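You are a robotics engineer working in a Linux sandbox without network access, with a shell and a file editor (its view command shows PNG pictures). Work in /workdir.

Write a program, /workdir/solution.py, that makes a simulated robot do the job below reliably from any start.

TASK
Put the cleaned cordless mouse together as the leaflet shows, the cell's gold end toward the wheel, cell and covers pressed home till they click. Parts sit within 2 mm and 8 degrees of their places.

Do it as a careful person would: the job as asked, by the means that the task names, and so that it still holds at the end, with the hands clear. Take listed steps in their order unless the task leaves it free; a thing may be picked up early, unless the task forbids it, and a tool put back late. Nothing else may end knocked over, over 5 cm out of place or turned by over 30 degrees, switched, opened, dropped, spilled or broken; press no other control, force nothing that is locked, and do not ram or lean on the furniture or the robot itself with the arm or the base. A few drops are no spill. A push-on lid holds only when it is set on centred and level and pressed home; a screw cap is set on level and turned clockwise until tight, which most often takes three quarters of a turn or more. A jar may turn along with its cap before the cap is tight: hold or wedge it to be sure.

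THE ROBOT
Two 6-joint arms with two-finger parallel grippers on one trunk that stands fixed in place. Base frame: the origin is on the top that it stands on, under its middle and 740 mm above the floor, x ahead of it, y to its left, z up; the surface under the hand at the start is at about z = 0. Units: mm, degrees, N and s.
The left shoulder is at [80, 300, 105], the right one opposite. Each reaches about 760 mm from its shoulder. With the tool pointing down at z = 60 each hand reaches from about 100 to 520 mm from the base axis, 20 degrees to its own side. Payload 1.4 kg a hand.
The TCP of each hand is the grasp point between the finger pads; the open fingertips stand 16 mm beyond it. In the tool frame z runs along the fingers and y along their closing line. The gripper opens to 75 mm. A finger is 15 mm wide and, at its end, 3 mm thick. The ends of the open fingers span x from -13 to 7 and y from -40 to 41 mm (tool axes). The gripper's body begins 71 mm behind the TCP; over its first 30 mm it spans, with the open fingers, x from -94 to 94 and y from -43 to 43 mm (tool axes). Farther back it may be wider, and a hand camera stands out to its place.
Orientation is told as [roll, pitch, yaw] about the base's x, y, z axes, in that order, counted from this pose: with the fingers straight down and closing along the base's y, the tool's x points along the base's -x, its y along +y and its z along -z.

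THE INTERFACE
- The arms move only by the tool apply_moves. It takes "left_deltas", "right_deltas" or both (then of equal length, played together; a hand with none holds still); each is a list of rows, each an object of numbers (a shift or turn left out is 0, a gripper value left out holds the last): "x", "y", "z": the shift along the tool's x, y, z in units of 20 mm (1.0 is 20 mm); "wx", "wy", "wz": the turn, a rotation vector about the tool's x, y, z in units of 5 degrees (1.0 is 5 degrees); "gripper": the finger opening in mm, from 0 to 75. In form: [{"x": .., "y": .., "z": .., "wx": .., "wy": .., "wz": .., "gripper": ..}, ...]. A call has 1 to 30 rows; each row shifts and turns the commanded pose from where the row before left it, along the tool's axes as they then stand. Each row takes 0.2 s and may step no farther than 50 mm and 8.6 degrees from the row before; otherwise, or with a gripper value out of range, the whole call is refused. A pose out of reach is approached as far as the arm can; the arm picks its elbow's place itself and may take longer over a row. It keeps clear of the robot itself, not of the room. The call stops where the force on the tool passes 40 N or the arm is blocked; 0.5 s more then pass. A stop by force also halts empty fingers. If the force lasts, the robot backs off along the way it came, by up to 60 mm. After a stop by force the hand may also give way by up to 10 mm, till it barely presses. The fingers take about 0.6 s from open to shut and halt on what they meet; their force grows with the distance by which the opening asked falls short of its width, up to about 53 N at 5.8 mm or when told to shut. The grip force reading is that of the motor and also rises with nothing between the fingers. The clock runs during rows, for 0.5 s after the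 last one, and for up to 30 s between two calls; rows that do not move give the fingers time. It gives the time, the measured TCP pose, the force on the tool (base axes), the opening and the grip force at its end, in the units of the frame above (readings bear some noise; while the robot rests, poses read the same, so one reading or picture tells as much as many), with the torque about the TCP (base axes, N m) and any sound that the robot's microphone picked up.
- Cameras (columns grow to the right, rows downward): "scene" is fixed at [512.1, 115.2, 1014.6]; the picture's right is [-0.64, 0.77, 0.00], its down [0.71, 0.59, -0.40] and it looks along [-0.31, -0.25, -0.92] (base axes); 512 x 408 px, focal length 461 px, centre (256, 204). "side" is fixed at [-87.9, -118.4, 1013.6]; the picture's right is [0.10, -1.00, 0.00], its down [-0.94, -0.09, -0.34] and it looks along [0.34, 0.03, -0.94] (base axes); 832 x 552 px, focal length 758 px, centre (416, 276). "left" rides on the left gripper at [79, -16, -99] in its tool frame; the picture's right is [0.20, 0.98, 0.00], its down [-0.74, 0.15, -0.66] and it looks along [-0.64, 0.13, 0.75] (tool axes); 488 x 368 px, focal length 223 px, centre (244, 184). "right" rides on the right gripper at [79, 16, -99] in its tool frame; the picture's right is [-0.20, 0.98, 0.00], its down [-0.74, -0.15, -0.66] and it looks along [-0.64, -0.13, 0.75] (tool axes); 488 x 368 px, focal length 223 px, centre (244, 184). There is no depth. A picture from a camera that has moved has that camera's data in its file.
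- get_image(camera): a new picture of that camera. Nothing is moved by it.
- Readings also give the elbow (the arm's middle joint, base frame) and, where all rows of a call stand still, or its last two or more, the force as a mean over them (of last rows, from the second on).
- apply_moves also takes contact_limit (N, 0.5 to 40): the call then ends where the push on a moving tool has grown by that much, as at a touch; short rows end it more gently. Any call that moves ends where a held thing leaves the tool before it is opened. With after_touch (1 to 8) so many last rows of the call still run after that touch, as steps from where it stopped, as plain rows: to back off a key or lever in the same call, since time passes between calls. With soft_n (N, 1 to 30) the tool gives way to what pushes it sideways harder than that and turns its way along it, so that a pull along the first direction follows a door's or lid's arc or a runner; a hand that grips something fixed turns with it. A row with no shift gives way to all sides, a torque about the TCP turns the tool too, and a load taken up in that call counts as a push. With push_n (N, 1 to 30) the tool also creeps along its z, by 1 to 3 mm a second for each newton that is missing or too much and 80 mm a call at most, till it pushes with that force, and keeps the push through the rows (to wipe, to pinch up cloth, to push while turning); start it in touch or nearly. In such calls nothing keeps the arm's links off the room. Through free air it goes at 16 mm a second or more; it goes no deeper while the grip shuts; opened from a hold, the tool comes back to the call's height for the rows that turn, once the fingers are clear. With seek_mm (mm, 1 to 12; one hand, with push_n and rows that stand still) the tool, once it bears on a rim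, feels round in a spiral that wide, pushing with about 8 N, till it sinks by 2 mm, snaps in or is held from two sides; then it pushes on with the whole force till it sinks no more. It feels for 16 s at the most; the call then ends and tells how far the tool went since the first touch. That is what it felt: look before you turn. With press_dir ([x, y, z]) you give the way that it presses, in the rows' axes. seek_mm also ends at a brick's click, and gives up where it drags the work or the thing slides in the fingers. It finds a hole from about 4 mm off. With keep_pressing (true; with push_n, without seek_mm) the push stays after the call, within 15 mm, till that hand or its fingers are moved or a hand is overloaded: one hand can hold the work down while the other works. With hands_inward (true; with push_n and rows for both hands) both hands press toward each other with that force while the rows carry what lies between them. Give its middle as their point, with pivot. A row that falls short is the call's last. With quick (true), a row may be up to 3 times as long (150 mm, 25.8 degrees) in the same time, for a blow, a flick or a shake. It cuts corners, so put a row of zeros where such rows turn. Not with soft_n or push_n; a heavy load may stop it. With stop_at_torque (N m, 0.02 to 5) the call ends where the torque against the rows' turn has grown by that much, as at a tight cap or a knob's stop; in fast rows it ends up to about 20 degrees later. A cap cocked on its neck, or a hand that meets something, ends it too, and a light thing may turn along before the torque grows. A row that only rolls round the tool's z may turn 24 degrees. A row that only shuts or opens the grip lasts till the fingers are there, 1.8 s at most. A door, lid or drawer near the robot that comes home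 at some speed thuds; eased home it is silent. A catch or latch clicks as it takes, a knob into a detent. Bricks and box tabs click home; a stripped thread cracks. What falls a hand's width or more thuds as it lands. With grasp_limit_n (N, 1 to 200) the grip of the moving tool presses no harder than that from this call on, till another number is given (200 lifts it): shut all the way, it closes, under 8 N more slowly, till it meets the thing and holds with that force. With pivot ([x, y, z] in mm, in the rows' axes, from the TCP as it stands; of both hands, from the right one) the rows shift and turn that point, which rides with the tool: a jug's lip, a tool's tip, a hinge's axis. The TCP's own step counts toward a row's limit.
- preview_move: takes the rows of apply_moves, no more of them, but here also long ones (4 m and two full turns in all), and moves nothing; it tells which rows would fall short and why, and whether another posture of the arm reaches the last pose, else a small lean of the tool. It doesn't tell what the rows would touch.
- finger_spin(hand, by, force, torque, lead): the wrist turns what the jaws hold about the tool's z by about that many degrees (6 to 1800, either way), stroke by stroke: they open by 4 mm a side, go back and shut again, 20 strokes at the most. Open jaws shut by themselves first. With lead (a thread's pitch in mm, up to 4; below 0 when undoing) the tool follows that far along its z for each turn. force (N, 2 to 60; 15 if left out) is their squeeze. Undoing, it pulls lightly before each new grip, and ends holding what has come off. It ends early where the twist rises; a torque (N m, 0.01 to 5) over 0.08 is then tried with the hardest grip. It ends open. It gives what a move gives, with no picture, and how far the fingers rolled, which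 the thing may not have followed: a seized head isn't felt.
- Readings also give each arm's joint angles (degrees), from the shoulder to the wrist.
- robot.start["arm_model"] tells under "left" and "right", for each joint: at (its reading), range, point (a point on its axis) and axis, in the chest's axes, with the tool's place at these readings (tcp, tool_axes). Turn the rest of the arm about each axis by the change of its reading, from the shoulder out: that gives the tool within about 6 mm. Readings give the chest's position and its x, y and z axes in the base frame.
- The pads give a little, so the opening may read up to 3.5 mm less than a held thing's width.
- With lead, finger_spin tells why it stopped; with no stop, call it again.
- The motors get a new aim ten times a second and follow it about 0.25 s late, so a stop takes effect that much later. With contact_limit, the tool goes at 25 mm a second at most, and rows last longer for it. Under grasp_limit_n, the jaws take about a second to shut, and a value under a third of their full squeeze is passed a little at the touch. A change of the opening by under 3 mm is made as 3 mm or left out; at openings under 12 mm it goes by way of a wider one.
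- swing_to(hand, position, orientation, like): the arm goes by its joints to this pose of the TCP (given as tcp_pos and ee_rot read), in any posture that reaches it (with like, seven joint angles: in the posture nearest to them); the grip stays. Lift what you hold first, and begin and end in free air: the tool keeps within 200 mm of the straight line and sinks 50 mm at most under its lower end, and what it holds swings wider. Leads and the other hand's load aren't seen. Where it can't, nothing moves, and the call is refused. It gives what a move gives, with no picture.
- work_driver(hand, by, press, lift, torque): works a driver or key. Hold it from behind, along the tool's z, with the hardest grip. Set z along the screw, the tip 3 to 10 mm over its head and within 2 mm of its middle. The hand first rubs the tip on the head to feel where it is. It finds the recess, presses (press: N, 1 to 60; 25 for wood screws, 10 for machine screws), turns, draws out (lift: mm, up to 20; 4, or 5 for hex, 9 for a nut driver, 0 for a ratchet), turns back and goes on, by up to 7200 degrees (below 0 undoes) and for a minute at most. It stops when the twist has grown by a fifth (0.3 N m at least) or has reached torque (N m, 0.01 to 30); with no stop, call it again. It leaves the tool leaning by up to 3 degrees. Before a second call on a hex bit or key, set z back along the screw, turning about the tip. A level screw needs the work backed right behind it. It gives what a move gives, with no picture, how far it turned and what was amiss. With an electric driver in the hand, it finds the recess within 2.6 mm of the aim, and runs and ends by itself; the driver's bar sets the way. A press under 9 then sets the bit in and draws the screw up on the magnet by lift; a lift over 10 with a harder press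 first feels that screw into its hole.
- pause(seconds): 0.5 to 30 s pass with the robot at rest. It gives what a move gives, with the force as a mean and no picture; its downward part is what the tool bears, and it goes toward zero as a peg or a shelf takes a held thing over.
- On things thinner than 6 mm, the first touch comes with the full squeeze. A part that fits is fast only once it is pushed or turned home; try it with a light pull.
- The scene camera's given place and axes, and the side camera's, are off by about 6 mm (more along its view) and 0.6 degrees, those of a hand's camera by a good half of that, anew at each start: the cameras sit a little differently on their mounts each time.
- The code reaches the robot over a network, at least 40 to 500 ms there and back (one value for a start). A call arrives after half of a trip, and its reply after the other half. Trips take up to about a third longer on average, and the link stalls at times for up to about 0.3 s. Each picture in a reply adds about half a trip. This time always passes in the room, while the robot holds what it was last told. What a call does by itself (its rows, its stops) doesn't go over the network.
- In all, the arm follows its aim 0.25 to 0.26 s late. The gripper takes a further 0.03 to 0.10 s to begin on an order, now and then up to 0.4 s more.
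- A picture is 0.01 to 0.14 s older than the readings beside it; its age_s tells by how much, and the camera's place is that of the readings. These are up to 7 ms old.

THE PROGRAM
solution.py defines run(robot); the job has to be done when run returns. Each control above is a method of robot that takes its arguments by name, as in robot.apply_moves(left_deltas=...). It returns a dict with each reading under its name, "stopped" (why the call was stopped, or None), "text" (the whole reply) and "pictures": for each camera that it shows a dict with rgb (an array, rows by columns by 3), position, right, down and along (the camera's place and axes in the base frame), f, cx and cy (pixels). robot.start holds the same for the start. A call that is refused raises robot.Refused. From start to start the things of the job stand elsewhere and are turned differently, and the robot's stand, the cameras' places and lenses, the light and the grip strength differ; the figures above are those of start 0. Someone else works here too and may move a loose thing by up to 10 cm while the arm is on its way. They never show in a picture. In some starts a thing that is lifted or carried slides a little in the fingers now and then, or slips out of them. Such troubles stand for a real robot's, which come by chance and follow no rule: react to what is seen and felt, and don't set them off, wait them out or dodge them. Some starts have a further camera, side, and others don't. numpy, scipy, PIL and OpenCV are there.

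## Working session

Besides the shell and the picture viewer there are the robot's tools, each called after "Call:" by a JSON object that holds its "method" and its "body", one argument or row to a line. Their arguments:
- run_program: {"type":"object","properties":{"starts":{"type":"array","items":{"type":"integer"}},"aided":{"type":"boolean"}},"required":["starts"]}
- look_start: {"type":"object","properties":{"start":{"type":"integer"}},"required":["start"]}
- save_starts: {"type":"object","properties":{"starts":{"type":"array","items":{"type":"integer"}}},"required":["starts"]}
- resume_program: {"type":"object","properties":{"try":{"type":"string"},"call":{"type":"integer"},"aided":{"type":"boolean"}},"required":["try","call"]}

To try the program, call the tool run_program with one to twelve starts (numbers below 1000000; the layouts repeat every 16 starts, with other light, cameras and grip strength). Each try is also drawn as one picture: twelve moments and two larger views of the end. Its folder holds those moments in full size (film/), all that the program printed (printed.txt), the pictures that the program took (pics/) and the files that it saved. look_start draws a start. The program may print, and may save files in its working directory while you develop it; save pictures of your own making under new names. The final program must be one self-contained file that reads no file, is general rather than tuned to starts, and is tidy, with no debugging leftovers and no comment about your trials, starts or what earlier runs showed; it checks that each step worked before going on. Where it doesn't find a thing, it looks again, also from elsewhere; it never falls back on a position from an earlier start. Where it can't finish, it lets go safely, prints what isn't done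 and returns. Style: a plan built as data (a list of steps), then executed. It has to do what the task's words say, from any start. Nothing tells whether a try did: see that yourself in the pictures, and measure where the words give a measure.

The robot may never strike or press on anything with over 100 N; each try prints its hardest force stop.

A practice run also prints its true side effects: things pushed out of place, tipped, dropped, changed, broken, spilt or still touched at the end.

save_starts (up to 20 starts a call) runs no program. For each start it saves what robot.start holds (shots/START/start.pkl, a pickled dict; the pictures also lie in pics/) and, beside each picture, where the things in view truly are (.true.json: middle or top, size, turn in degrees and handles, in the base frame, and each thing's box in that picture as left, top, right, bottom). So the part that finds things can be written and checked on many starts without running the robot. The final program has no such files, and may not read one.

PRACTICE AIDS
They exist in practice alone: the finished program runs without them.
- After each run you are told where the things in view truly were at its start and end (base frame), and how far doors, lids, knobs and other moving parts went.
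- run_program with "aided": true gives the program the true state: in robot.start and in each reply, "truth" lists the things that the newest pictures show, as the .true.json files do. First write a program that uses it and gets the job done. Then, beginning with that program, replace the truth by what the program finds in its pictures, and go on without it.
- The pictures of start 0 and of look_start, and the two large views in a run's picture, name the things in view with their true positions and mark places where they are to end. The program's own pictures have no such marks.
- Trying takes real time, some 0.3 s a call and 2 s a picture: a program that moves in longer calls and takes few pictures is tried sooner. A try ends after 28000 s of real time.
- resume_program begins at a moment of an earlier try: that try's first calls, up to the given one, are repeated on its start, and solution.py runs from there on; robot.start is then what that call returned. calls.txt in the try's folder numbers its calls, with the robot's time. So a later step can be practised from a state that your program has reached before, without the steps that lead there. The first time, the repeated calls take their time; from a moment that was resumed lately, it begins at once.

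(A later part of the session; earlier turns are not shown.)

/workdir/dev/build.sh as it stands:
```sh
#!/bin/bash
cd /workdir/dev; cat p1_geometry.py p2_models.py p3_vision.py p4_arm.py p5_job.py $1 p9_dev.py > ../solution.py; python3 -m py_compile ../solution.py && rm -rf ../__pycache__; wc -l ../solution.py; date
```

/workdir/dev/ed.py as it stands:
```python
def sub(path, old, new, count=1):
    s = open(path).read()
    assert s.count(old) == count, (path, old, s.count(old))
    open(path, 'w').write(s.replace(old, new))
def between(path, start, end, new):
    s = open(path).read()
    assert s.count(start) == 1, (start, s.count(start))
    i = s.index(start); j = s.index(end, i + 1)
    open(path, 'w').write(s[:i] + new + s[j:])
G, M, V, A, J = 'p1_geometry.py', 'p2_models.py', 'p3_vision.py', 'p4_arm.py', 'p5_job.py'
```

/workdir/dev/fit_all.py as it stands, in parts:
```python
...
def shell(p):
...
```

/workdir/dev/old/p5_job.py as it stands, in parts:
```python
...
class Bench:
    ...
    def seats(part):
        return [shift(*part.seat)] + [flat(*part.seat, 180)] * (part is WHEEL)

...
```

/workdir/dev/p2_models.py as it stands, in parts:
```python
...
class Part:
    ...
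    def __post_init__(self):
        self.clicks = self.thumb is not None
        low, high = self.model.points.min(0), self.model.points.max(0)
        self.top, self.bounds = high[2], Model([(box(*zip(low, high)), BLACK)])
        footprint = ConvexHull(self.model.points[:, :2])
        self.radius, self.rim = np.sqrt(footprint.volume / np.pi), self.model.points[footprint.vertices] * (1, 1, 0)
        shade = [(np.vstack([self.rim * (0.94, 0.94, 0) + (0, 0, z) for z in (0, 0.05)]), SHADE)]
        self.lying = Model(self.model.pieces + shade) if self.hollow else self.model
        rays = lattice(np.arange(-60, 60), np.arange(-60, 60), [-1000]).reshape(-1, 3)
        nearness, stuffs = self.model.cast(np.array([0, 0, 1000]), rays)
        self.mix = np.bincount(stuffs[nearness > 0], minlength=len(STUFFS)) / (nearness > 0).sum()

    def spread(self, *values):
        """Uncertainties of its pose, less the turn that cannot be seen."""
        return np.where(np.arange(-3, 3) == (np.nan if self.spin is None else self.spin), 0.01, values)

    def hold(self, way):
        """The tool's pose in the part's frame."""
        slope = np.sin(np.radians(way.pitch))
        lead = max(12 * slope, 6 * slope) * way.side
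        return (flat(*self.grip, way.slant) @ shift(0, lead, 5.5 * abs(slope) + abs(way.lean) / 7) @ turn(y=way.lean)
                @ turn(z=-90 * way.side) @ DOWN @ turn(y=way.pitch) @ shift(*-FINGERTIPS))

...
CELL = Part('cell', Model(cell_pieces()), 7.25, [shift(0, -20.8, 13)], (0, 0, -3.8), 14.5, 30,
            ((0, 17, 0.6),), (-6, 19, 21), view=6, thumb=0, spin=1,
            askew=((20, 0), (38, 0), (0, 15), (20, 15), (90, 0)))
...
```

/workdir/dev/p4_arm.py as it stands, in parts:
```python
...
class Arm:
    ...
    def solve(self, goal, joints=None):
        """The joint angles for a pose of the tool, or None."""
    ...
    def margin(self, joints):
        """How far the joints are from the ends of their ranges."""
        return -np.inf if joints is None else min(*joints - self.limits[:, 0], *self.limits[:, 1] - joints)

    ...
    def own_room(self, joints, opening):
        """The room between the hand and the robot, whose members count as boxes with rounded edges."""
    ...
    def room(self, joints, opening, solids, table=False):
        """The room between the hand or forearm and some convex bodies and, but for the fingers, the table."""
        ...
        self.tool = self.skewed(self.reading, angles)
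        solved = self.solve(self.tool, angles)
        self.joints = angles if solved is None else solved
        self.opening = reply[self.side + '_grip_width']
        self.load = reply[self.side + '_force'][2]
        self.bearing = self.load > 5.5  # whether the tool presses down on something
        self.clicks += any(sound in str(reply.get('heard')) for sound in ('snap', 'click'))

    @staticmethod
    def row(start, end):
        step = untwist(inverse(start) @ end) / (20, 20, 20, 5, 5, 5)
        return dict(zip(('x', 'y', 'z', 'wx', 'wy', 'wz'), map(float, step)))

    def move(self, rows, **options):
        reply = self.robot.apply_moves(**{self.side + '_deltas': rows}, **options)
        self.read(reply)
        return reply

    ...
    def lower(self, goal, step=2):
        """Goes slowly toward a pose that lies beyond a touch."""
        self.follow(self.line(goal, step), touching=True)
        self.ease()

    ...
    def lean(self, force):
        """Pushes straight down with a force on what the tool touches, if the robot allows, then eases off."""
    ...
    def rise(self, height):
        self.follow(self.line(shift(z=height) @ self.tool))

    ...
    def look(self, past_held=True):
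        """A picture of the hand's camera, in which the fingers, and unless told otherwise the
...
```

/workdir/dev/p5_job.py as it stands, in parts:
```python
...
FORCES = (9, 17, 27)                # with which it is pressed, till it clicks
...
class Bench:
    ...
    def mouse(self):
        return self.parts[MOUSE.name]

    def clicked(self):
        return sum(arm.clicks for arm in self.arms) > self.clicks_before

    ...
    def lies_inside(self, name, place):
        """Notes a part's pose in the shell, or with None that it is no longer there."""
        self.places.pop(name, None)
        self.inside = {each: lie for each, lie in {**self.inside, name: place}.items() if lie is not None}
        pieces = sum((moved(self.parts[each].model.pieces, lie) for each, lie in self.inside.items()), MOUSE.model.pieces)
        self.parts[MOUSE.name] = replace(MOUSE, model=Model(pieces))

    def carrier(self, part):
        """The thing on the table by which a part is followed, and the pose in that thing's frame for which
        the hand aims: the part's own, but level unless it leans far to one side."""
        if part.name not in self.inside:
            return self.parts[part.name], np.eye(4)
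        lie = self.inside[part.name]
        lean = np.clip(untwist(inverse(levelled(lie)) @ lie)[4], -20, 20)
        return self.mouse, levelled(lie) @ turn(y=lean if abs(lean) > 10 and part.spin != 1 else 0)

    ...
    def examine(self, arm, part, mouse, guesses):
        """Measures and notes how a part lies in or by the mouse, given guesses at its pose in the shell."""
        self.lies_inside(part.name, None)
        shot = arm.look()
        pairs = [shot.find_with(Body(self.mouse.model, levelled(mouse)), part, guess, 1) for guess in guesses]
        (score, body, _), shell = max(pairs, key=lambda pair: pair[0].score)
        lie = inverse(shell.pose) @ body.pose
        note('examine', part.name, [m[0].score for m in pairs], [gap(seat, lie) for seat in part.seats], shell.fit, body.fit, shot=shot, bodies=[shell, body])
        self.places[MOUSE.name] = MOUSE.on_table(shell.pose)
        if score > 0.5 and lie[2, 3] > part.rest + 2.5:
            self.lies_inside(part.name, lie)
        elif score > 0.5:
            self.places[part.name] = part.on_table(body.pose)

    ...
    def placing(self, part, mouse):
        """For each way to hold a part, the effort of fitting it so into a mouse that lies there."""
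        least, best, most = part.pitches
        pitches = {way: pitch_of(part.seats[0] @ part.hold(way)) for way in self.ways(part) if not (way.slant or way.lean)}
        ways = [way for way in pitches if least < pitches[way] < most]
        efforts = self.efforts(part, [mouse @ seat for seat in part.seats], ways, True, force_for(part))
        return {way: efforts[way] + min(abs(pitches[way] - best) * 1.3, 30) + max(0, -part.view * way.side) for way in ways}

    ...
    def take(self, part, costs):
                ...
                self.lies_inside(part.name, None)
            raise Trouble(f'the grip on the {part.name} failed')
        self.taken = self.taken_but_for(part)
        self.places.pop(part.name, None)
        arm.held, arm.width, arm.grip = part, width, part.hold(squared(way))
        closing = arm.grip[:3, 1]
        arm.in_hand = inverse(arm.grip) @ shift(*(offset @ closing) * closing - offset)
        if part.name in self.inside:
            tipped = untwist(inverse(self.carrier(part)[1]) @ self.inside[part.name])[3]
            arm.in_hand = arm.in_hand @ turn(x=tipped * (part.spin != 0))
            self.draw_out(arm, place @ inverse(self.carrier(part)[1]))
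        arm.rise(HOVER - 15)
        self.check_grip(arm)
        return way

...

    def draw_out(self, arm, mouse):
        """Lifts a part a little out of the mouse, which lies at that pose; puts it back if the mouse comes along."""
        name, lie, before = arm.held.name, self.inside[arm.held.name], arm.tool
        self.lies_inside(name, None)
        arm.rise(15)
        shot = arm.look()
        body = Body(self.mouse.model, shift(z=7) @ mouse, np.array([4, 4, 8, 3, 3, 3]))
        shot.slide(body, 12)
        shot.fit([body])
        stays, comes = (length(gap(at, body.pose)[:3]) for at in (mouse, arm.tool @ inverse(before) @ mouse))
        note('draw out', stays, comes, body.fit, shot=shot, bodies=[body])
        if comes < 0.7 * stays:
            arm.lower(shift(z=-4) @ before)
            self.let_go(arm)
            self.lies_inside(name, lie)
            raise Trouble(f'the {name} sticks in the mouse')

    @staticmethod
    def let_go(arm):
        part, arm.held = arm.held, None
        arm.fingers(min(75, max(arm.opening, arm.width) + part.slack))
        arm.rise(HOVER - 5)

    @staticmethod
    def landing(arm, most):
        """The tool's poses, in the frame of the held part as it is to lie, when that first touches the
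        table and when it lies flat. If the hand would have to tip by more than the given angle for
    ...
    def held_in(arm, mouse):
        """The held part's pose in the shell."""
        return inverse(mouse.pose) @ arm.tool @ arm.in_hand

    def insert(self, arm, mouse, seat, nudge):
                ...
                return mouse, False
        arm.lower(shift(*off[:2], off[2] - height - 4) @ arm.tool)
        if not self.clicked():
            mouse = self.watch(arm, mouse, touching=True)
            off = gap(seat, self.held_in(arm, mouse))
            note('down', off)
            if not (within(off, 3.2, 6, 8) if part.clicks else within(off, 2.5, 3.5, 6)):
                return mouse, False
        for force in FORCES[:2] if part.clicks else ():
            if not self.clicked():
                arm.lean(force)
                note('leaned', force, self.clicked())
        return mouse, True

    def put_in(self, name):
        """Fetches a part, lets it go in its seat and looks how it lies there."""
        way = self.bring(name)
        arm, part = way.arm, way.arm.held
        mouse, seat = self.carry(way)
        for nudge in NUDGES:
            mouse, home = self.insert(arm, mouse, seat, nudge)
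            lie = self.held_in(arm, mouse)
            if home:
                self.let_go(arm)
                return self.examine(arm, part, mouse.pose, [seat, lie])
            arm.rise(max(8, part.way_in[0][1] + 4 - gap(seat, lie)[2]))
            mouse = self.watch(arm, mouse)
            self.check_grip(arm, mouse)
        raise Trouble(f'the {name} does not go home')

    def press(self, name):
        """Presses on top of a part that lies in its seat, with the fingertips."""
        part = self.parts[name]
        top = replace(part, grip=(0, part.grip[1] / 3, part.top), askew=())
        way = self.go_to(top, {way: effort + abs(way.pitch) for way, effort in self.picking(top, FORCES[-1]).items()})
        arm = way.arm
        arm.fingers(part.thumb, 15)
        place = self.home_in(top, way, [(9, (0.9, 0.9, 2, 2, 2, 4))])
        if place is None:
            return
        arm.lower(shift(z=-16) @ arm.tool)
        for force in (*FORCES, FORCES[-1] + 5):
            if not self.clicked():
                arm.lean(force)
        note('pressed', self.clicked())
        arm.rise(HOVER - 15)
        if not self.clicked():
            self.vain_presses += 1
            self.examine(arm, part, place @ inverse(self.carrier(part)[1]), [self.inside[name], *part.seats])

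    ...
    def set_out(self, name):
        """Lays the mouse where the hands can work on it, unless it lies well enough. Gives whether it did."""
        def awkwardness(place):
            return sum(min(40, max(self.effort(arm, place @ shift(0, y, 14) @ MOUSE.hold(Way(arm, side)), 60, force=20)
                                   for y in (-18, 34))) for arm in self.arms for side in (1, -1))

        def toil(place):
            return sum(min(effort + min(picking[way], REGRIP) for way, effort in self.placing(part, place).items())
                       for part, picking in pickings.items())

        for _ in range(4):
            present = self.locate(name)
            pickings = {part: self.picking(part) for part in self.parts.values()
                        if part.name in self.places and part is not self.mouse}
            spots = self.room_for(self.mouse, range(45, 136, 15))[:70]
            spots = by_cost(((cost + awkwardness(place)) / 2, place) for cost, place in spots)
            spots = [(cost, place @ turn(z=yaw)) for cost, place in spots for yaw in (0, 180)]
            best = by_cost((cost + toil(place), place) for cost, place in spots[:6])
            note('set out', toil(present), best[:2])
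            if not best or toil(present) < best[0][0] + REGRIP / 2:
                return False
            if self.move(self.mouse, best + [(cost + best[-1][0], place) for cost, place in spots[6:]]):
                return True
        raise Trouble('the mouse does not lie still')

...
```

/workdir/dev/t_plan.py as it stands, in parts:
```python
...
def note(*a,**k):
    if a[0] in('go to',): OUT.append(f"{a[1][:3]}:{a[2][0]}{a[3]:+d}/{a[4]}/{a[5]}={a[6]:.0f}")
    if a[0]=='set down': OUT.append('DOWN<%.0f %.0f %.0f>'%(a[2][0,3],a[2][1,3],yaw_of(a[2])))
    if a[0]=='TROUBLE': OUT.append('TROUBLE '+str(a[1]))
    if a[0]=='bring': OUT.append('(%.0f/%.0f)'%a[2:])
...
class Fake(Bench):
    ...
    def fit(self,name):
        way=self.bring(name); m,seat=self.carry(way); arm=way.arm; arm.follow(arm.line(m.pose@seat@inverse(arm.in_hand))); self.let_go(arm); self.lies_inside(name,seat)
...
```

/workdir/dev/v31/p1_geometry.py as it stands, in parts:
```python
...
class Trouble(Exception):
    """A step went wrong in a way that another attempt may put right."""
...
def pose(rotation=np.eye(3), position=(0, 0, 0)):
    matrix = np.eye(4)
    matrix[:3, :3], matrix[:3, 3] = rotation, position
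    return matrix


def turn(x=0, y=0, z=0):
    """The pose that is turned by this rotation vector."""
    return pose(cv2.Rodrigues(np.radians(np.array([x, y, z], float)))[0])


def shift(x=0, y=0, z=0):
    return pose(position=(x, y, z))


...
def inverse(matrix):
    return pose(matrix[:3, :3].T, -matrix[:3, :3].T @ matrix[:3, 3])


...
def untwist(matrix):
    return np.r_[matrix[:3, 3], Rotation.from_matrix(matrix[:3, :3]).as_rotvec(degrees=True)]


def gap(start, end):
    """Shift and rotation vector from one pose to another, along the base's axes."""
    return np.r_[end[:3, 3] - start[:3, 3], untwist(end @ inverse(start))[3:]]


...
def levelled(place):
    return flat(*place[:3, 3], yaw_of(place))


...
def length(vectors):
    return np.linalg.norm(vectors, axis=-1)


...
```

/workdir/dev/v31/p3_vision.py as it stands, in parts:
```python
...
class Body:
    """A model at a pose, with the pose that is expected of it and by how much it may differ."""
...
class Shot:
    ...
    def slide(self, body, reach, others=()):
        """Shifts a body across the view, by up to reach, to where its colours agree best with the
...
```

```bash
cd /workdir/dev; mkdir -p v37; cp p*.py v37/; cat > /tmp/e1.py <<'EOF'
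from ed import *
sub(M, """        self.clicks = self.thumb is not None
""", """        self.clicks, self.spins = self.thumb is not None, np.arange(3) == self.spin
""")
between(M, "    def spread(self", "    def hold(self", '''    def spread(self, *values):
        """Uncertainties of its pose, less the turn that cannot be seen."""
        return np.r_[values[:3], np.where(self.spins, 0.01, values[3:])]

    def unspun(self, place):
        """A pose of it, less the turn that cannot be seen."""
        return place @ turn(*-untwist(inverse(levelled(place)) @ place)[3:] * self.spins)

''')
sub(M, "view=6, thumb=0", "view=65, thumb=0")
sub(J, "levelled(lie) @ turn(y=lean if abs(lean) > 10 and part.spin != 1 else 0)", "levelled(lie) @ turn(y=lean if abs(lean) > 10 else 0)")
sub(J, """        lie = inverse(shell.pose) @ body.pose
        note('examine'""", """        lie = part.unspun(inverse(shell.pose) @ body.pose)
        note('examine'""")
sub(J, """            tipped = untwist(inverse(self.carrier(part)[1]) @ self.inside[part.name])[3]
            arm.in_hand = arm.in_hand @ turn(x=tipped * (part.spin != 0))
            self.draw_out(arm, place @ inverse(self.carrier(part)[1]))
""", """            aim = self.carrier(part)[1]
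            arm.in_hand = arm.in_hand @ turn(x=untwist(inverse(aim) @ self.inside[part.name])[3])
            self.lies_inside(part.name, None)
            self.draw_out(arm, place @ inverse(aim))
""")
between(J, "    def draw_out(self", "    @staticmethod\n    def let_go", '''    def draw_out(self, arm, mouse):
        """Lifts the held part a little out of the mouse, which lies at that pose. If the mouse comes along,
        the part is wedged in it, and is pressed further in and left there instead."""
        part, before = arm.held, arm.tool
        arm.rise(15)
        shot = arm.look()
        body = Body(self.mouse.model, shift(z=7) @ mouse, np.array([4, 4, 8, 3, 3, 3]))
        shot.slide(body, 12)
        shot.fit([body])
        stays, comes = (length(gap(at, body.pose)[:3]) for at in (mouse, arm.tool @ inverse(before) @ mouse))
        note('draw out', stays, comes, body.fit, shot=shot, bodies=[body])
        if comes < 0.7 * stays:
            arm.lower(shift(z=-4) @ before)
            self.bear_down(arm, FORCES if part.clicks else FORCES[:1])
            self.let_go(arm)
            self.examine(arm, part, mouse, [inverse(mouse) @ before @ arm.in_hand, *part.seats])
            raise Trouble(f'the {part.name} sticks in the mouse')

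    def bear_down(self, arm, forces):
        """Presses with these forces in turn till there is a click."""
        for force in forces:
            if not self.clicked():
                arm.lean(force)
                note('leaned', force, self.clicked())

''')
sub(J, """        for force in FORCES[:2] if part.clicks else ():
            if not self.clicked():
                arm.lean(force)
                note('leaned', force, self.clicked())
        return mouse, True
""", """        self.bear_down(arm, FORCES[:2] if part.clicks else ())
        return mouse, True
""")
sub(J, """        for force in (*FORCES, FORCES[-1] + 5):
            if not self.clicked():
                arm.lean(force)
""", """        self.bear_down(arm, (*FORCES, FORCES[-1] + 5))
""")
sub(J, """            arm.rise(max(8, part.way_in[0][1] + 4 - gap(seat, lie)[2]))
""", """            self.draw_out(arm, mouse.pose)
            arm.rise(max(0, part.way_in[0][1] + 4 - gap(seat, self.held_in(arm, mouse))[2]))
""")
EOF
export OMP_NUM_THREADS=1; cat t_plan.py | head -80
```

```text
"""offline planner test: t_plan.py layouts [seed: move one thing at random]"""
import sys
from dv import *
OUT=[]
def note(*a,**k):
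    if a[0] in('go to',): OUT.append(f"{a[1][:3]}:{a[2][0]}{a[3]:+d}/{a[4]}/{a[5]}={a[6]:.0f}")
    if a[0]=='set down': OUT.append('DOWN<%.0f %.0f %.0f>'%(a[2][0,3],a[2][1,3],yaw_of(a[2])))
    if a[0]=='TROUBLE': OUT.append('TROUBLE '+str(a[1]))
    if a[0]=='bring': OUT.append('(%.0f/%.0f)'%a[2:])
exec(open('p4_arm.py').read()); exec(open('p5_job.py').read())
rng=np.random.default_rng()
def play(self,aims):
    self.joints=np.array(aims[-1]); self.reading=self.aim=self.tool=self.chain(self.joints)[0]
Arm.play=play; Arm.find_mount=lambda s,p:np.eye(4)
def follow(self,path,touching=False): self.parked=False; self.play(path)
Arm.follow=follow
def allows(self,*paths,play=3): return min(self.own_room(j,self.opening) for p in paths for j in p)>min(0,self.own_room(self.joints,self.opening)-1) and self.own_room(paths[-1][-1],self.opening)>play-2
Arm.allows=allows
def fingers(self,o,s=200): self.opening=o
Arm.fingers=fingers; Arm.regain=lambda s:s.rise(40)
class Fake(Bench):
    def survey(self,name=None):
        for a in self.arms: self.park(a)
        self.places.update(self.true)
        pts=[apply(p,lattice(np.linspace(*self.parts[n].bounds.points[[0,-1],0],9),np.linspace(*self.parts[n].bounds.points[[0,-1],1],15),[0]).reshape(-1,3))[:,:2] for n,p in self.true.items()]
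        self.taken=np.vstack(pts+self.fixed)
    def take(self,part,costs):
        way=self.go_to(part,costs); arm=way.arm
        if not arm.reaches(self.locate(part.name)@part.hold(way)): self.shun(); return None
        arm.follow(arm.line(self.locate(part.name)@part.hold(way)))
        self.taken=self.taken_but_for(part); self.places.pop(part.name); self.true.pop(part.name)
        arm.held,arm.grip=part,part.hold(squared(way)); arm.in_hand=inverse(arm.grip); arm.opening=arm.width=part.span(squared(way)); arm.rise(30); return way
    def set_down(self,arm,places):
        n=arm.held.name; Bench.set_down(self,arm,places); self.true[n]=self.places[n]
    def spot(self,arm,thing): return Body(thing.model,self.places[thing.name])
    def feel(self,*a): return True
    def rummage(self,n): pass
    def fit(self,name):
        way=self.bring(name); m,seat=self.carry(way); arm=way.arm; arm.follow(arm.line(m.pose@seat@inverse(arm.in_hand))); self.let_go(arm); self.lies_inside(name,seat)
for n in eval(sys.argv[1]):
    s=pickle.load(open(f'../shots/{n}/start.pkl','rb')); T=truth(n); R=type('R',(),dict(start=s,Refused=KeyboardInterrupt)); t0=time.time()
    B=Fake(R); B.leaflet=find_leaflet(Shot(s['pictures']['scene'])); B.true={}
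    B.fixed=[apply(flat(*t['centre'],t['yaw']),lattice(np.linspace(-.5,.5,9)*t['size'][0],np.linspace(-.5,.5,15)*t['size'][1],[0]).reshape(-1,3))[:,:2] for t in T.values() if t['name'] in('cell rest','wheel holder')]
    for p in PARTS: t=T[TN[p.name.replace('mouse','bottom shell')]]; B.true[p.name]=flat(*t['centre'][:2],p.rest,t['yaw'])
    if 'f' in sys.argv: B.parts['wheel']=FALLEN_WHEEL; B.true['wheel']=FALLEN_WHEEL.on_table(B.true['wheel'])
    OUT.clear(); ATTEMPTS=3; who=rng.choice([p.name for p in PARTS])
    for step,name in [(Fake.set_out,'mouse')]+[(Fake.fit,p.name) for p in PARTS[1:]]:
        if 'r' in sys.argv and name==who:
            thing=rng.choice([name,name,'mouse'])
            for k in range(200):
                a=rng.uniform(0,7); p=shift(*rng.uniform(60,100)*np.array([np.cos(a),np.sin(a)]))@B.true[thing]@turn(z=rng.uniform(-30,30)); xy=p[:2,3]; r=B.parts[thing].radius
                if xy[0]>50 and abs(xy[1])<400 and length(xy)>75+r/2 and length(abs(xy)-(60,300))>62+r and apply(inverse(B.leaflet[0].pose),p[:3,3])[0]<-30-r and all(length(xy-q[:2,3])>r+B.parts[m].radius+25 for m,q in B.true.items() if m!=thing): break
            else: p=B.true[thing]
            B.true[thing]=p; B.places.clear(); B.survey(); OUT.append(f'MOVED {thing} <{p[0,3]:.0f} {p[1,3]:.0f} {yaw_of(p):.0f}>')
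        if B.carry_out(step,name): OUT.append('FAILED'); break
    if 'q' not in sys.argv or any('TROUBLE' in o for o in OUT): print(n,*OUT,'%.0fs'%(time.time()-t0),flush=True)
```

```bash
cd /workdir/dev; export OMP_NUM_THREADS=1; cp /tmp/e1.py e1.py && python3 e1.py && rm e1.py && ./build.sh && (python3 t_plan.py '[0,1,2,3,4,6,7,8]' > /tmp/a.txt 2>&1 & python3 t_plan.py '[9,10,11,12,13,14,15]' > /tmp/b.txt 2>&1; wait); cat /tmp/a.txt /tmp/b.txt | cut -c1-330
```

```text
2053 ../solution.py
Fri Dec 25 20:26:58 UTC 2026
0 mou:l-1/0/0=0 DOWN<170 120 135> (inf/6) boa:r-1/19/-18=0 DOWN<190 20 90> (11/6) boa:l+1/10/0=0 (34/0) whe:r-1/-10/0=0 (98/0) cel:r+1/0/0=0 DOWN<230 0 120> (8/0) cel:l+1/19/0=0 (82/0) but:r+1/0/0=0 DOWN<210 0 -120> (2/0) but:l-1/0/0=0 (45/5) pal:r+1/-10/0=0 38s
1 mou:l+1/0/0=0 DOWN<190 40 90> (16/6) boa:l-1/0/0=0 (14/0) whe:l-1/0/0=0 (91/2) cel:l-1/10/0=0 DOWN<230 -40 120> (9/2) cel:l+1/19/0=0 (17/14) but:r-1/0/0=0 (15/0) pal:r+1/0/0=0 29s
2 mou:r-1/0/0=0 DOWN<210 -60 -60> (5/0) boa:l-1/10/0=0 (3/0) whe:l+1/10/0=0 (88/22) cel:l+1/0/0=15 DOWN<170 20 120> (25/22) cel:l+1/10/0=0 (2/0) but:r-1/0/0=0 (88/0) pal:r-1/0/-22=-8 DOWN<170 40 30> (2/0) pal:l+1/0/0=0 37s
3 mou:l-1/0/0=0 DOWN<270 20 -120> (6/0) boa:r-1/10/0=0 (3/0) whe:r+1/10/0=0 (44/1) cel:r+1/10/0=0 (0/0) but:r-1/0/0=0 (0/0) pal:r+1/0/0=0 22s
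4 (inf/6) boa:l+1/34/0=0 DOWN<170 -180 120> (11/6) boa:r+1/10/0=0 (5/1) whe:r+1/10/0=0 (44/16) cel:r+1/10/0=0 (23/13) but:l-1/-10/0=0 (inf/0) pal:r-1/0/0=0 DOWN<190 80 60> (0/0) pal:r+1/0/0=0 37s
6 (37/0) boa:l+1/0/0=0 (17/0) whe:l+1/10/0=0 (17/14) cel:l+1/10/0=0 (28/18) but:l-1/0/0=0 (inf/6) pal:r-1/0/0=0 DOWN<230 0 30> (8/6) pal:l+1/0/0=0 32s
7 (inf/8) boa:l-1/0/0=0 DOWN<270 -20 -120> (13/8) boa:r+1/10/0=0 (6/2) whe:r+1/10/0=0 (15/0) cel:r+1/19/0=0 (inf/40) but:l-1/10/0=0 DOWN<230 0 120> (42/40) but:r+1/0/0=0 (9/0) pal:r+1/0/0=0 27s
8 mou:r+1/0/0=0 DOWN<210 -20 90> (45/0) boa:l+1/-10/0=0 (7/0) whe:r+1/10/0=0 (20/9) cel:l+1/10/0=0 (50/2) but:l-1/10/0=0 (2/0) pal:r+1/0/0=0 23s
9 mou:r+1/-10/0=0 DOWN<210 0 90> (12/0) boa:l-1/10/0=0 (3/0) whe:l+1/10/0=0 (15/12) cel:l+1/10/0=0 (23/5) but:l-1/0/0=0 (19/0) pal:l+1/0/0=0 23s
10 (16/13) boa:l-1/0/0=0 (15/4) whe:l+1/0/0=0 (inf/29) cel:l+1/27/-20=-15 DOWN<170 80 90> (36/29) cel:r+1/10/0=0 (39/17) but:l-1/0/0=0 (39/24) pal:r+1/0/0=0 30s
11 (inf/0) boa:r-1/19/32=0 DOWN<170 60 -120> (3/0) boa:r-1/10/0=0 (3/0) whe:r-1/10/0=0 (68/65) cel:l+1/0/0=0 (2/0) but:r-1/0/0=0 (69/13) pal:r-1/0/0=0 30s
12 mou:l-1/10/0=0 DOWN<210 -20 90> (3/0) boa:l-1/10/0=0 (3/0) whe:l+1/10/0=0 (103/9) cel:l-1/19/20=0 DOWN<210 60 -90> (17/9) cel:r+1/10/0=0 (4/2) but:l-1/0/0=0 (29/0) pal:r+1/0/0=0 28s
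13 mou:l+1/0/0=0 DOWN<210 20 90> (5/0) boa:r-1/10/0=0 (5/0) whe:l+1/10/0=0 (76/9) cel:l-1/0/0=0 DOWN<210 -60 -90> (15/9) cel:l+1/10/0=0 (inf/2) but:r-1/27/-22=0 DOWN<250 -80 -150> (2/2) but:r-1/0/0=0 (12/0) pal:r+1/0/0=0 32s
14 mou:l-1/0/-20=0 DOWN<190 40 -135> (19/0) boa:r-1/10/0=0 (15/0) whe:l-1/0/0=0 (30/16) cel:r+1/10/0=0 (1/0) but:r-1/0/0=0 (4/4) pal:r+1/0/0=0 21s
15 mou:l-1/-27/0=0 DOWN<170 120 135> (73/6) boa:r-1/0/0=0 DOWN<230 -120 -90> (13/6) boa:l+1/10/0=0 (3/0) whe:l-1/10/0=0 (inf/0) cel:r-1/0/0=0 DOWN<230 -120 -90> (10/0) cel:l+1/19/0=0 (53/0) but:l+1/0/0=0 (45/5) pal:r+1/-10/0=0 35s
```

```bash
cd /workdir/dev; export OMP_NUM_THREADS=1; sed -e "s/^    if a\[0\]=='bring'.*/&\n    if a[0]=='set out': OUT.append('[toil %.0f best %s]'%(a[1],[round(x[0]) for x in a[2]]))/" t_plan.py > t_plan2.py; cat >> t_plan2.py <<'EOF'
m=B.places['mouse']; print(m.round(1))
for w,c in sorted(B.placing(CELL,m).items(),key=lambda p:p[1])[:10]: 
    t=m@CELL.seats[0]@CELL.hold(w); j=w.arm.solve(t)
    print(w.arm.side,w[1:],round(c),j.round(0),round(w.arm.margin(j)),round(w.arm.own_room(j,30)),round(w.arm.room(j,30,B.leaflet,True)))
EOF
python3 t_plan2.py '[11]'
```

```text
11 [toil 198 best [172, 177]] (inf/0) boa:r-1/19/32=0 DOWN<170 60 -120> (3/0) boa:r-1/10/0=0 (3/0) whe:r-1/10/0=0 (68/65) cel:l+1/0/0=0 (2/0) but:r-1/0/0=0 (69/13) pal:r-1/0/0=0 27s
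[[  0.1   1.    0.  189. ]
 [ -1.    0.1   0.  -41. ]
 [  0.    0.    1.    0. ]
 [  0.    0.    0.    1. ]]
right (-1, 19, 0, 0) 65 [ 52.  24. 105.  64.  76.  45.] 24 89 62
left (-1, 19, 0, 0) 66 [58. 33. 90. 65. 73. 63.] 23 103 62
left (1, 0, 0, 0) 66 [ 80.  21. 102.  56.  90. -94.] 24 27 94
right (1, 0, 0, 0) 67 [  76.    2.  126.   52.   90. -110.] 8 27 94
left (-1, 10, 0, 0) 77 [62. 29. 94. 61. 81. 67.] 27 86 78
right (-1, 10, 0, 0) 77 [ 56.  17. 110.  59.  82.  49.] 29 70 78
left (-1, 0, 0, 0) 90 [66. 25. 97. 58. 90. 72.] 30 67 94
right (-1, 0, 0, 0) 90 [ 60.  11. 116.  53.  90.  54.] 35 49 94Traceback (most recent call last):
  File "/workdir/dev/t_plan2.py", line 61, in <module>
    print(w.arm.side,w[1:],round(c),j.round(0),round(w.arm.margin(j)),round(w.arm.own_room(j,30)),round(w.arm.room(j,30,B.leaflet,True)))
                           ~~~~~^^^
OverflowError: cannot convert float infinity to integer
```

```bash
cd /workdir/dev; export OMP_NUM_THREADS=1; sed -i 's|toil(present) < best\[0\]\[0\] + REGRIP / 2|toil(present) < best[0][0] + REGRIP / 4|' p5_job.py; sed -i '/^m=B.places/,$d' t_plan2.py; (python3 t_plan2.py '[4,6,7]' > /tmp/a.txt 2>&1 & python3 t_plan2.py '[10,11]' > /tmp/b.txt 2>&1; wait); cat /tmp/a.txt /tmp/b.txt | cut -c1-330
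```

```text
4 [toil 189 best [185, 187]] (inf/6) boa:l+1/34/0=0 DOWN<170 -180 120> (11/6) boa:r+1/10/0=0 (5/1) whe:r+1/10/0=0 (44/16) cel:r+1/10/0=0 (23/13) but:l-1/-10/0=0 (inf/0) pal:r-1/0/0=0 DOWN<190 80 60> (0/0) pal:r+1/0/0=0 29s
6 [toil 163 best [138, 145]] mou:l+1/0/0=0 DOWN<210 0 90> (35/0) boa:l+1/0/0=0 (5/0) whe:r-1/10/0=0 (29/12) cel:l+1/10/0=0 (15/5) but:l-1/0/0=0 (55/0) pal:r-1/0/0=0 22s
7 [toil 198 best [179, 179]] mou:r+1/0/0=0 DOWN<290 -100 45> (inf/0) boa:l-1/0/0=0 DOWN<190 60 -120> (5/0) boa:r-1/10/0=0 (3/0) whe:r+1/10/0=0 (15/0) cel:r+1/19/0=0 (46/0) but:r-1/10/0=0 (9/0) pal:r+1/0/0=0 24s
10 [toil 186 best [157, 163]] mou:l-1/0/0=0 DOWN<210 80 -120> (5/1) boa:l-1/10/0=0 (8/1) whe:l+1/10/0=0 (inf/27) cel:l+1/27/-20=-15 DOWN<330 -40 150> (31/27) cel:r+1/0/0=0 (22/0) but:l-1/0/0=0 (3/1) pal:r+1/0/0=0 28s
11 [toil 198 best [172, 177]] mou:r-1/0/0=0 DOWN<210 -40 75> (inf/0) boa:r-1/19/32=0 DOWN<170 60 -120> (3/0) boa:r-1/10/0=0 (3/0) whe:r-1/10/0=0 (28/0) cel:l+1/0/0=0 (2/0) but:r-1/0/0=0 (69/0) pal:r-1/19/0=0 DOWN<330 -20 -150> (0/0) pal:r+1/0/0=0 35s
```

```bash
cd /workdir/dev; ./build.sh
```

```text
2053 ../solution.py
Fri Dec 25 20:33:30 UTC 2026
```

Call:
{"method": "run_program", "body": {
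  "starts": [174,175,176,177,178,179,180,182,183,184,187,189],
  "aided": false
}}

```text
start 174: the program ran to its end; ended at 570 s after 254 calls; force stops 0; side effects: none; picture: runs/037_start174/film.png
truly, at the start (base frame, mm): mouse bottom shell middle [88.0, 131.0, 10.0], turned 170.0 degrees; mouse board middle [101.0, -10.0, 8.0], turned -134.0 degrees; mouse wheel middle [247.0, 91.0, 12.0], turned -167.0 degrees; penlight cell middle [284.0, -22.0, 7.0], turned 61.0 degrees; button cover middle [154.0, -128.0, 14.0], turned 63.0 degrees; palm cover middle [320.0, -112.0, 15.0], turned -177.0 degrees; cell rest middle [268.0, 230.0, 3.0], turned -90.0 degrees; wheel holder middle [318.0, 155.0, 5.0], turned -90.0 degrees; leaflet middle [593.0, -109.0, 133.0], turned -94.0 degrees; scorched cell middle [279.0, 635.0, 13.0], turned -90.0 degrees; spare cell rest middle [278.0, 635.0, 3.0], turned -90.0 degrees
truly, at the end (base frame, mm): mouse bottom shell middle [190.0, 46.0, 10.0], turned -134.0 degrees; mouse board middle [206.0, 31.0, 13.0], turned -134.0 degrees; mouse wheel middle [209.0, 28.0, 19.0], turned -134.0 degrees; penlight cell middle [175.0, 61.0, 13.0], turned -136.0 degrees; button cover middle [210.0, 27.0, 20.0], turned -134.0 degrees; palm cover middle [171.0, 65.0, 20.0], turned -134.0 degrees; scorched cell middle [279.0, 635.0, 13.0], turned -90.0 degrees; spare cell rest middle [278.0, 635.0, 3.0], turned -90.0 degrees; cell rest middle [268.0, 230.0, 3.0], turned -90.0 degrees; pack cover middle [278.0, 850.0, 20.0], turned -90.0 degrees; battery pack shell middle [278.0, 850.0, 16.0], turned -90.0 degrees

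start 175: the program ran to its end; ended at 643 s after 299 calls; force stops 0; side effects: none; picture: runs/037_start175/film.png
truly, at the start (base frame, mm): mouse bottom shell middle [180.0, -224.0, 10.0], turned 153.0 degrees; mouse board middle [438.0, -169.0, 8.0], turned -7.0 degrees; mouse wheel middle [323.0, 177.0, 12.0], turned -68.0 degrees; penlight cell middle [320.0, -94.0, 7.0], turned 45.0 degrees; button cover middle [193.0, -30.0, 14.0], turned 56.0 degrees; palm cover middle [295.0, -200.0, 15.0], turned 77.0 degrees; leaflet middle [609.0, -199.0, 133.0], turned -84.0 degrees; spare cell rest middle [278.0, 485.0, 3.0], turned -90.0 degrees; cell rest middle [268.0, 80.0, 3.0], turned -90.0 degrees; wheel holder middle [318.0, 5.0, 5.0], turned -90.0 degrees; pack cover middle [278.0, 700.0, 20.0], turned -90.0 degrees; battery pack shell middle [278.0, 700.0, 16.0], turned -90.0 degrees; leaflet middle [587.0, 700.0, 133.0], turned -90.0 degrees
truly, at the end (base frame, mm): mouse bottom shell middle [176.0, 127.0, 10.0], turned 135.0 degrees; mouse board middle [161.0, 111.0, 13.0], turned 135.0 degrees; mouse wheel middle [158.0, 108.0, 19.0], turned -46.0 degrees; penlight cell middle [191.0, 142.0, 13.0], turned 136.0 degrees; button cover middle [157.0, 108.0, 20.0], turned 135.0 degrees; palm cover middle [196.0, 146.0, 20.0], turned 136.0 degrees; scorched cell middle [279.0, 485.0, 13.0], turned -90.0 degrees; spare cell rest middle [278.0, 485.0, 3.0], turned -90.0 degrees; pack cover middle [278.0, 700.0, 20.0], turned -90.0 degrees; battery pack shell middle [278.0, 700.0, 16.0], turned -90.0 degrees

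start 176: the program ran to its end; ended at 906 s after 439 calls; force stops 0; side effects: none; picture: runs/037_start176/film.png
truly, at the start (base frame, mm): mouse bottom shell middle [265.0, 178.0, 10.0], turned -116.0 degrees; mouse board middle [192.0, -316.0, 8.0], turned -93.0 degrees; mouse wheel middle [285.0, -147.0, 12.0], turned 2.0 degrees; penlight cell middle [198.0, -60.0, 7.0], turned -169.0 degrees; button cover middle [237.0, -216.0, 14.0], turned 116.0 degrees; palm cover middle [274.0, -318.0, 15.0], turned 163.0 degrees; leaflet middle [570.0, -262.0, 133.0], turned -87.0 degrees; scorched cell middle [279.0, 485.0, 13.0], turned -90.0 degrees; spare cell rest middle [278.0, 485.0, 3.0], turned -90.0 degrees; cell rest middle [268.0, 80.0, 3.0], turned -90.0 degrees; wheel holder middle [318.0, 5.0, 5.0], turned -90.0 degrees; pack cover middle [278.0, 700.0, 20.0], turned -90.0 degrees; battery pack shell middle [278.0, 700.0, 16.0], turned -90.0 degrees; leaflet middle [587.0, 700.0, 133.0], turned -90.0 degrees
truly, at the end (base frame, mm): mouse bottom shell middle [163.0, 99.0, 10.0], turned 134.0 degrees; mouse board middle [148.0, 84.0, 13.0], turned 134.0 degrees; mouse wheel middle [145.0, 80.0, 19.0], turned -46.0 degrees; penlight cell middle [178.0, 114.0, 13.0], turned 133.0 degrees; button cover middle [144.0, 80.0, 20.0], turned 135.0 degrees; palm cover middle [183.0, 118.0, 20.0], turned 135.0 degrees; scorched cell middle [279.0, 485.0, 13.0], turned -90.0 degrees; spare cell rest middle [278.0, 485.0, 3.0], turned -90.0 degrees; pack cover middle [278.0, 700.0, 20.0], turned -90.0 degrees; battery pack shell middle [278.0, 700.0, 16.0], turned -90.0 degrees

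start 177: the program ran to its end; ended at 859 s after 364 calls; force stops 0; side effects: none; picture: runs/037_start177/film.png
truly, at the start (base frame, mm): mouse bottom shell middle [414.0, 114.0, 10.0], turned 15.0 degrees; mouse board middle [235.0, 119.0, 8.0], turned -179.0 degrees; mouse wheel middle [265.0, -25.0, 12.0], turned 175.0 degrees; penlight cell middle [231.0, 351.0, 7.0], turned -73.0 degrees; button cover middle [376.0, -58.0, 14.0], turned 5.0 degrees; palm cover middle [173.0, -168.0, 15.0], turned -126.0 degrees; wheel holder middle [318.0, 205.0, 5.0], turned -90.0 degrees; cell rest middle [268.0, 280.0, 3.0], turned -90.0 degrees; leaflet middle [606.0, 52.0, 133.0], turned -94.0 degrees; scorched cell middle [279.0, 685.0, 13.0], turned -90.0 degrees; spare cell rest middle [278.0, 685.0, 3.0], turned -90.0 degrees
truly, at the end (base frame, mm): mouse bottom shell middle [197.0, 43.0, 10.0], turned 89.0 degrees; mouse board middle [176.0, 43.0, 13.0], turned 89.0 degrees; mouse wheel middle [172.0, 43.0, 19.0], turned 89.0 degrees; penlight cell middle [218.0, 42.0, 13.0], turned 90.0 degrees; button cover middle [170.0, 43.0, 20.0], turned 89.0 degrees; palm cover middle [225.0, 42.0, 20.0], turned 90.0 degrees; scorched cell middle [279.0, 685.0, 13.0], turned -90.0 degrees; spare cell rest middle [278.0, 685.0, 3.0], turned -90.0 degrees; cell rest middle [268.0, 280.0, 3.0], turned -90.0 degrees; wheel holder middle [318.0, 205.0, 5.0], turned -90.0 degrees; pack cover middle [278.0, 900.0, 20.0], turned -90.0 degrees; battery pack shell middle [278.0, 900.0, 16.0], turned -90.0 degrees

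start 178: the program ran to its end; ended at 1138 s after 558 calls; force stops 0; side effects: none; picture: runs/037_start178/film.png
truly, at the start (base frame, mm): mouse bottom shell middle [354.0, -154.0, 10.0], turned -46.0 degrees; mouse board middle [162.0, 19.0, 8.0], turned -104.0 degrees; mouse wheel middle [189.0, 176.0, 12.0], turned 12.0 degrees; penlight cell middle [49.0, -79.0, 7.0], turned 7.0 degrees; button cover middle [314.0, -258.0, 14.0], turned -168.0 degrees; palm cover middle [171.0, -345.0, 15.0], turned -121.0 degrees; leaflet middle [567.0, -209.0, 133.0], turned -91.0 degrees; scorched cell middle [279.0, 485.0, 13.0], turned -90.0 degrees; spare cell rest middle [278.0, 485.0, 3.0], turned -90.0 degrees; cell rest middle [268.0, 80.0, 3.0], turned -90.0 degrees; wheel holder middle [318.0, 5.0, 5.0], turned -90.0 degrees; pack cover middle [278.0, 700.0, 20.0], turned -90.0 degrees; battery pack shell middle [278.0, 700.0, 16.0], turned -90.0 degrees; leaflet middle [587.0, 700.0, 133.0], turned -90.0 degrees
truly, at the end (base frame, mm): mouse bottom shell middle [204.0, -49.0, 10.0], turned -63.0 degrees; mouse board middle [224.0, -40.0, 13.0], turned -64.0 degrees; mouse wheel middle [227.0, -39.0, 19.0], turned 117.0 degrees; penlight cell middle [186.0, -59.0, 14.0], turned -62.0 degrees; button cover middle [229.0, -37.0, 20.0], turned -62.0 degrees; palm cover middle [180.0, -62.0, 20.0], turned -62.0 degrees; scorched cell middle [279.0, 485.0, 13.0], turned -90.0 degrees; spare cell rest middle [278.0, 485.0, 3.0], turned -90.0 degrees; pack cover middle [278.0, 700.0, 20.0], turned -90.0 degrees; battery pack shell middle [278.0, 700.0, 16.0], turned -90.0 degrees

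start 179: the program ran to its end; ended at 515 s after 271 calls; force stops 0; side effects: none; picture: runs/037_start179/film.png
truly, at the start (base frame, mm): mouse bottom shell middle [278.0, 72.0, 10.0], turned -178.0 degrees; mouse board middle [208.0, -94.0, 8.0], turned 15.0 degrees; mouse wheel middle [166.0, 41.0, 12.0], turned 65.0 degrees; penlight cell middle [383.0, 21.0, 7.0], turned -104.0 degrees; button cover middle [357.0, -104.0, 14.0], turned -161.0 degrees; palm cover middle [285.0, -233.0, 15.0], turned 48.0 degrees; wheel holder middle [318.0, 205.0, 5.0], turned -90.0 degrees; cell rest middle [268.0, 280.0, 3.0], turned -90.0 degrees; leaflet middle [596.0, 17.0, 133.0], turned -96.0 degrees
truly, at the end (base frame, mm): mouse bottom shell middle [265.0, 13.0, 10.0], turned 49.0 degrees; mouse board middle [248.0, 27.0, 13.0], turned 50.0 degrees; mouse wheel middle [245.0, 30.0, 19.0], turned 50.0 degrees; penlight cell middle [280.0, 0.0, 14.0], turned 50.0 degrees; button cover middle [244.0, 31.0, 20.0], turned 49.0 degrees; palm cover middle [285.0, -4.0, 20.0], turned 50.0 degrees; cell rest middle [268.0, 280.0, 3.0], turned -90.0 degrees; wheel holder middle [318.0, 205.0, 5.0], turned -90.0 degrees

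start 180: the program ran to its end; ended at 1279 s after 616 calls; force stops 0; side effects: none; picture: runs/037_start180/film.png
truly, at the start (base frame, mm): mouse bottom shell middle [232.0, -50.0, 10.0], turned 178.0 degrees; mouse board middle [167.0, 295.0, 8.0], turned 85.0 degrees; mouse wheel middle [191.0, 83.0, 12.0], turned 69.0 degrees; penlight cell middle [321.0, 42.0, 7.0], turned -95.0 degrees; button cover middle [332.0, -63.0, 14.0], turned 149.0 degrees; palm cover middle [280.0, -232.0, 15.0], turned -111.0 degrees; wheel holder middle [318.0, 205.0, 5.0], turned -90.0 degrees; cell rest middle [268.0, 280.0, 3.0], turned -90.0 degrees; leaflet middle [550.0, -4.0, 133.0], turned -98.0 degrees; scorched cell middle [279.0, 685.0, 13.0], turned -90.0 degrees; spare cell rest middle [278.0, 685.0, 3.0], turned -90.0 degrees
truly, at the end (base frame, mm): mouse bottom shell middle [207.0, -22.0, 10.0], turned -135.0 degrees; mouse board middle [223.0, -37.0, 13.0], turned -133.0 degrees; mouse wheel middle [226.0, -40.0, 19.0], turned 46.0 degrees; penlight cell middle [192.0, -7.0, 13.0], turned -135.0 degrees; button cover middle [226.0, -41.0, 20.0], turned -135.0 degrees; palm cover middle [187.0, -3.0, 20.0], turned -136.0 degrees; scorched cell middle [279.0, 685.0, 13.0], turned -90.0 degrees; spare cell rest middle [278.0, 685.0, 3.0], turned -90.0 degrees; cell rest middle [268.0, 280.0, 3.0], turned -90.0 degrees; wheel holder middle [318.0, 205.0, 5.0], turned -90.0 degrees; pack cover middle [278.0, 900.0, 20.0], turned -90.0 degrees; battery pack shell middle [278.0, 900.0, 16.0], turned -90.0 degrees

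start 182: the program ran to its end; ended at 658 s after 341 calls; force stops 0; side effects: none; picture: runs/037_start182/film.png
truly, at the start (base frame, mm): mouse bottom shell middle [370.0, 165.0, 10.0], turned 8.0 degrees; mouse board middle [123.0, 96.0, 8.0], turned -6.0 degrees; mouse wheel middle [272.0, -113.0, 12.0], turned -92.0 degrees; penlight cell middle [289.0, 78.0, 7.0], turned -71.0 degrees; button cover middle [131.0, -97.0, 14.0], turned 95.0 degrees; palm cover middle [290.0, -215.0, 15.0], turned -53.0 degrees; wheel holder middle [268.0, 155.0, 5.0], turned -90.0 degrees; cell rest middle [218.0, 230.0, 3.0], turned -90.0 degrees; leaflet middle [539.0, -46.0, 133.0], turned -87.0 degrees
truly, at the end (base frame, mm): mouse bottom shell middle [216.0, 12.0, 10.0], turned 90.0 degrees; mouse board middle [193.0, 12.0, 13.0], turned 89.0 degrees; mouse wheel middle [189.0, 12.0, 19.0], turned 89.0 degrees; penlight cell middle [237.0, 12.0, 13.0], turned 91.0 degrees; button cover middle [189.0, 12.0, 20.0], turned 90.0 degrees; palm cover middle [243.0, 11.0, 20.0], turned 90.0 degrees; cell rest middle [218.0, 230.0, 3.0], turned -90.0 degrees; wheel holder middle [268.0, 155.0, 5.0], turned -90.0 degrees

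start 183: the program ran to its end; ended at 746 s after 360 calls; force stops 0; side effects: none; picture: runs/037_start183/film.png
truly, at the start (base frame, mm): mouse bottom shell middle [205.0, -246.0, 10.0], turned 57.0 degrees; mouse board middle [188.0, 162.0, 8.0], turned -103.0 degrees; mouse wheel middle [192.0, -40.0, 12.0], turned 97.0 degrees; penlight cell middle [280.0, 48.0, 7.0], turned 66.0 degrees; button cover middle [114.0, 6.0, 14.0], turned -133.0 degrees; palm cover middle [368.0, 0.0, 15.0], turned 179.0 degrees; wheel holder middle [268.0, 205.0, 5.0], turned -90.0 degrees; cell rest middle [218.0, 280.0, 3.0], turned -90.0 degrees; leaflet middle [557.0, 70.0, 133.0], turned -91.0 degrees
truly, at the end (base frame, mm): mouse bottom shell middle [291.0, -100.0, 10.0], turned 44.0 degrees; mouse board middle [276.0, -84.0, 13.0], turned 43.0 degrees; mouse wheel middle [273.0, -81.0, 19.0], turned -136.0 degrees; penlight cell middle [305.0, -115.0, 13.0], turned 43.0 degrees; button cover middle [272.0, -80.0, 20.0], turned 43.0 degrees; palm cover middle [310.0, -119.0, 20.0], turned 43.0 degrees; cell rest middle [218.0, 280.0, 3.0], turned -90.0 degrees; wheel holder middle [268.0, 205.0, 5.0], turned -90.0 degrees

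start 184: the program ran to its end; ended at 541 s after 293 calls; force stops 0; side effects: none; picture: runs/037_start184/film.png
truly, at the start (base frame, mm): mouse bottom shell middle [204.0, -49.0, 10.0], turned 173.0 degrees; mouse board middle [461.0, 182.0, 8.0], turned 124.0 degrees; mouse wheel middle [323.0, 61.0, 12.0], turned -102.0 degrees; penlight cell middle [374.0, 159.0, 7.0], turned 10.0 degrees; button cover middle [168.0, 212.0, 14.0], turned -113.0 degrees; palm cover middle [308.0, -151.0, 15.0], turned 135.0 degrees; cell rest middle [268.0, 230.0, 3.0], turned -90.0 degrees; wheel holder middle [318.0, 155.0, 5.0], turned -90.0 degrees; leaflet middle [599.0, 23.0, 133.0], turned -91.0 degrees; scorched cell middle [279.0, 635.0, 13.0], turned -90.0 degrees; spare cell rest middle [278.0, 635.0, 3.0], turned -90.0 degrees
truly, at the end (base frame, mm): mouse bottom shell middle [214.0, -8.0, 10.0], turned 91.0 degrees; mouse board middle [193.0, -9.0, 13.0], turned 91.0 degrees; mouse wheel middle [188.0, -9.0, 19.0], turned 91.0 degrees; penlight cell middle [235.0, -8.0, 13.0], turned 91.0 degrees; button cover middle [187.0, -9.0, 20.0], turned 91.0 degrees; palm cover middle [241.0, -8.0, 20.0], turned 92.0 degrees; scorched cell middle [279.0, 635.0, 13.0], turned -90.0 degrees; spare cell rest middle [278.0, 635.0, 3.0], turned -90.0 degrees; cell rest middle [268.0, 230.0, 3.0], turned -90.0 degrees; pack cover middle [278.0, 850.0, 20.0], turned -90.0 degrees; battery pack shell middle [278.0, 850.0, 16.0], turned -90.0 degrees

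start 187: the program ran to its end; ended at 846 s after 362 calls; force stops 0; side effects: none; picture: runs/037_start187/film.png
truly, at the start (base frame, mm): mouse bottom shell middle [189.0, -41.0, 10.0], turned -84.0 degrees; mouse board middle [120.0, -230.0, 8.0], turned -122.0 degrees; mouse wheel middle [216.0, -214.0, 12.0], turned -62.0 degrees; penlight cell middle [338.0, 15.0, 7.0], turned -51.0 degrees; button cover middle [327.0, -147.0, 14.0], turned -126.0 degrees; palm cover middle [167.0, -375.0, 15.0], turned -140.0 degrees; cell rest middle [218.0, 130.0, 3.0], turned -90.0 degrees; wheel holder middle [268.0, 55.0, 5.0], turned -90.0 degrees; leaflet middle [535.0, -33.0, 133.0], turned -79.0 degrees; scorched cell middle [229.0, 535.0, 13.0], turned -90.0 degrees; spare cell rest middle [228.0, 535.0, 3.0], turned -90.0 degrees
truly, at the end (base frame, mm): mouse bottom shell middle [232.0, -62.0, 10.0], turned -74.0 degrees; mouse board middle [253.0, -56.0, 13.0], turned -76.0 degrees; mouse wheel middle [257.0, -55.0, 19.0], turned -76.0 degrees; penlight cell middle [212.0, -67.0, 13.0], turned -74.0 degrees; button cover middle [258.0, -54.0, 20.0], turned -75.0 degrees; palm cover middle [206.0, -69.0, 20.0], turned -75.0 degrees; scorched cell middle [229.0, 535.0, 13.0], turned -90.0 degrees; spare cell rest middle [228.0, 535.0, 3.0], turned -90.0 degrees; cell rest middle [218.0, 130.0, 3.0], turned -90.0 degrees

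start 189: the program ran to its end; ended at 1599 s after 708 calls; force stops 0; side effects: none; picture: runs/037_start189/film.png
truly, at the start (base frame, mm): mouse bottom shell middle [255.0, -35.0, 10.0], turned -25.0 degrees; mouse board middle [341.0, -147.0, 8.0], turned 43.0 degrees; mouse wheel middle [348.0, 104.0, 12.0], turned 159.0 degrees; penlight cell middle [215.0, 322.0, 7.0], turned -58.0 degrees; button cover middle [127.0, -182.0, 14.0], turned -8.0 degrees; palm cover middle [291.0, -232.0, 15.0], turned -136.0 degrees; wheel holder middle [268.0, 155.0, 5.0], turned -90.0 degrees; cell rest middle [218.0, 230.0, 3.0], turned -90.0 degrees; leaflet middle [525.0, 37.0, 133.0], turned -96.0 degrees; scorched cell middle [229.0, 635.0, 13.0], turned -90.0 degrees; spare cell rest middle [228.0, 635.0, 3.0], turned -90.0 degrees
truly, at the end (base frame, mm): mouse bottom shell middle [217.0, 34.0, 10.0], turned 91.0 degrees; mouse board middle [195.0, 34.0, 13.0], turned 91.0 degrees; mouse wheel middle [191.0, 34.0, 19.0], turned -89.0 degrees; penlight cell middle [238.0, 34.0, 13.0], turned 92.0 degrees; button cover middle [190.0, 33.0, 20.0], turned 92.0 degrees; palm cover middle [244.0, 34.0, 20.0], turned 92.0 degrees; scorched cell middle [229.0, 635.0, 13.0], turned -90.0 degrees; spare cell rest middle [228.0, 635.0, 3.0], turned -90.0 degrees; cell rest middle [218.0, 230.0, 3.0], turned -90.0 degrees; pack cover middle [228.0, 850.0, 20.0], turned -90.0 degrees; battery pack shell middle [228.0, 850.0, 16.0], turned -90.0 degrees; wheel holder middle [268.0, 155.0, 5.0], turned -90.0 degrees
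```

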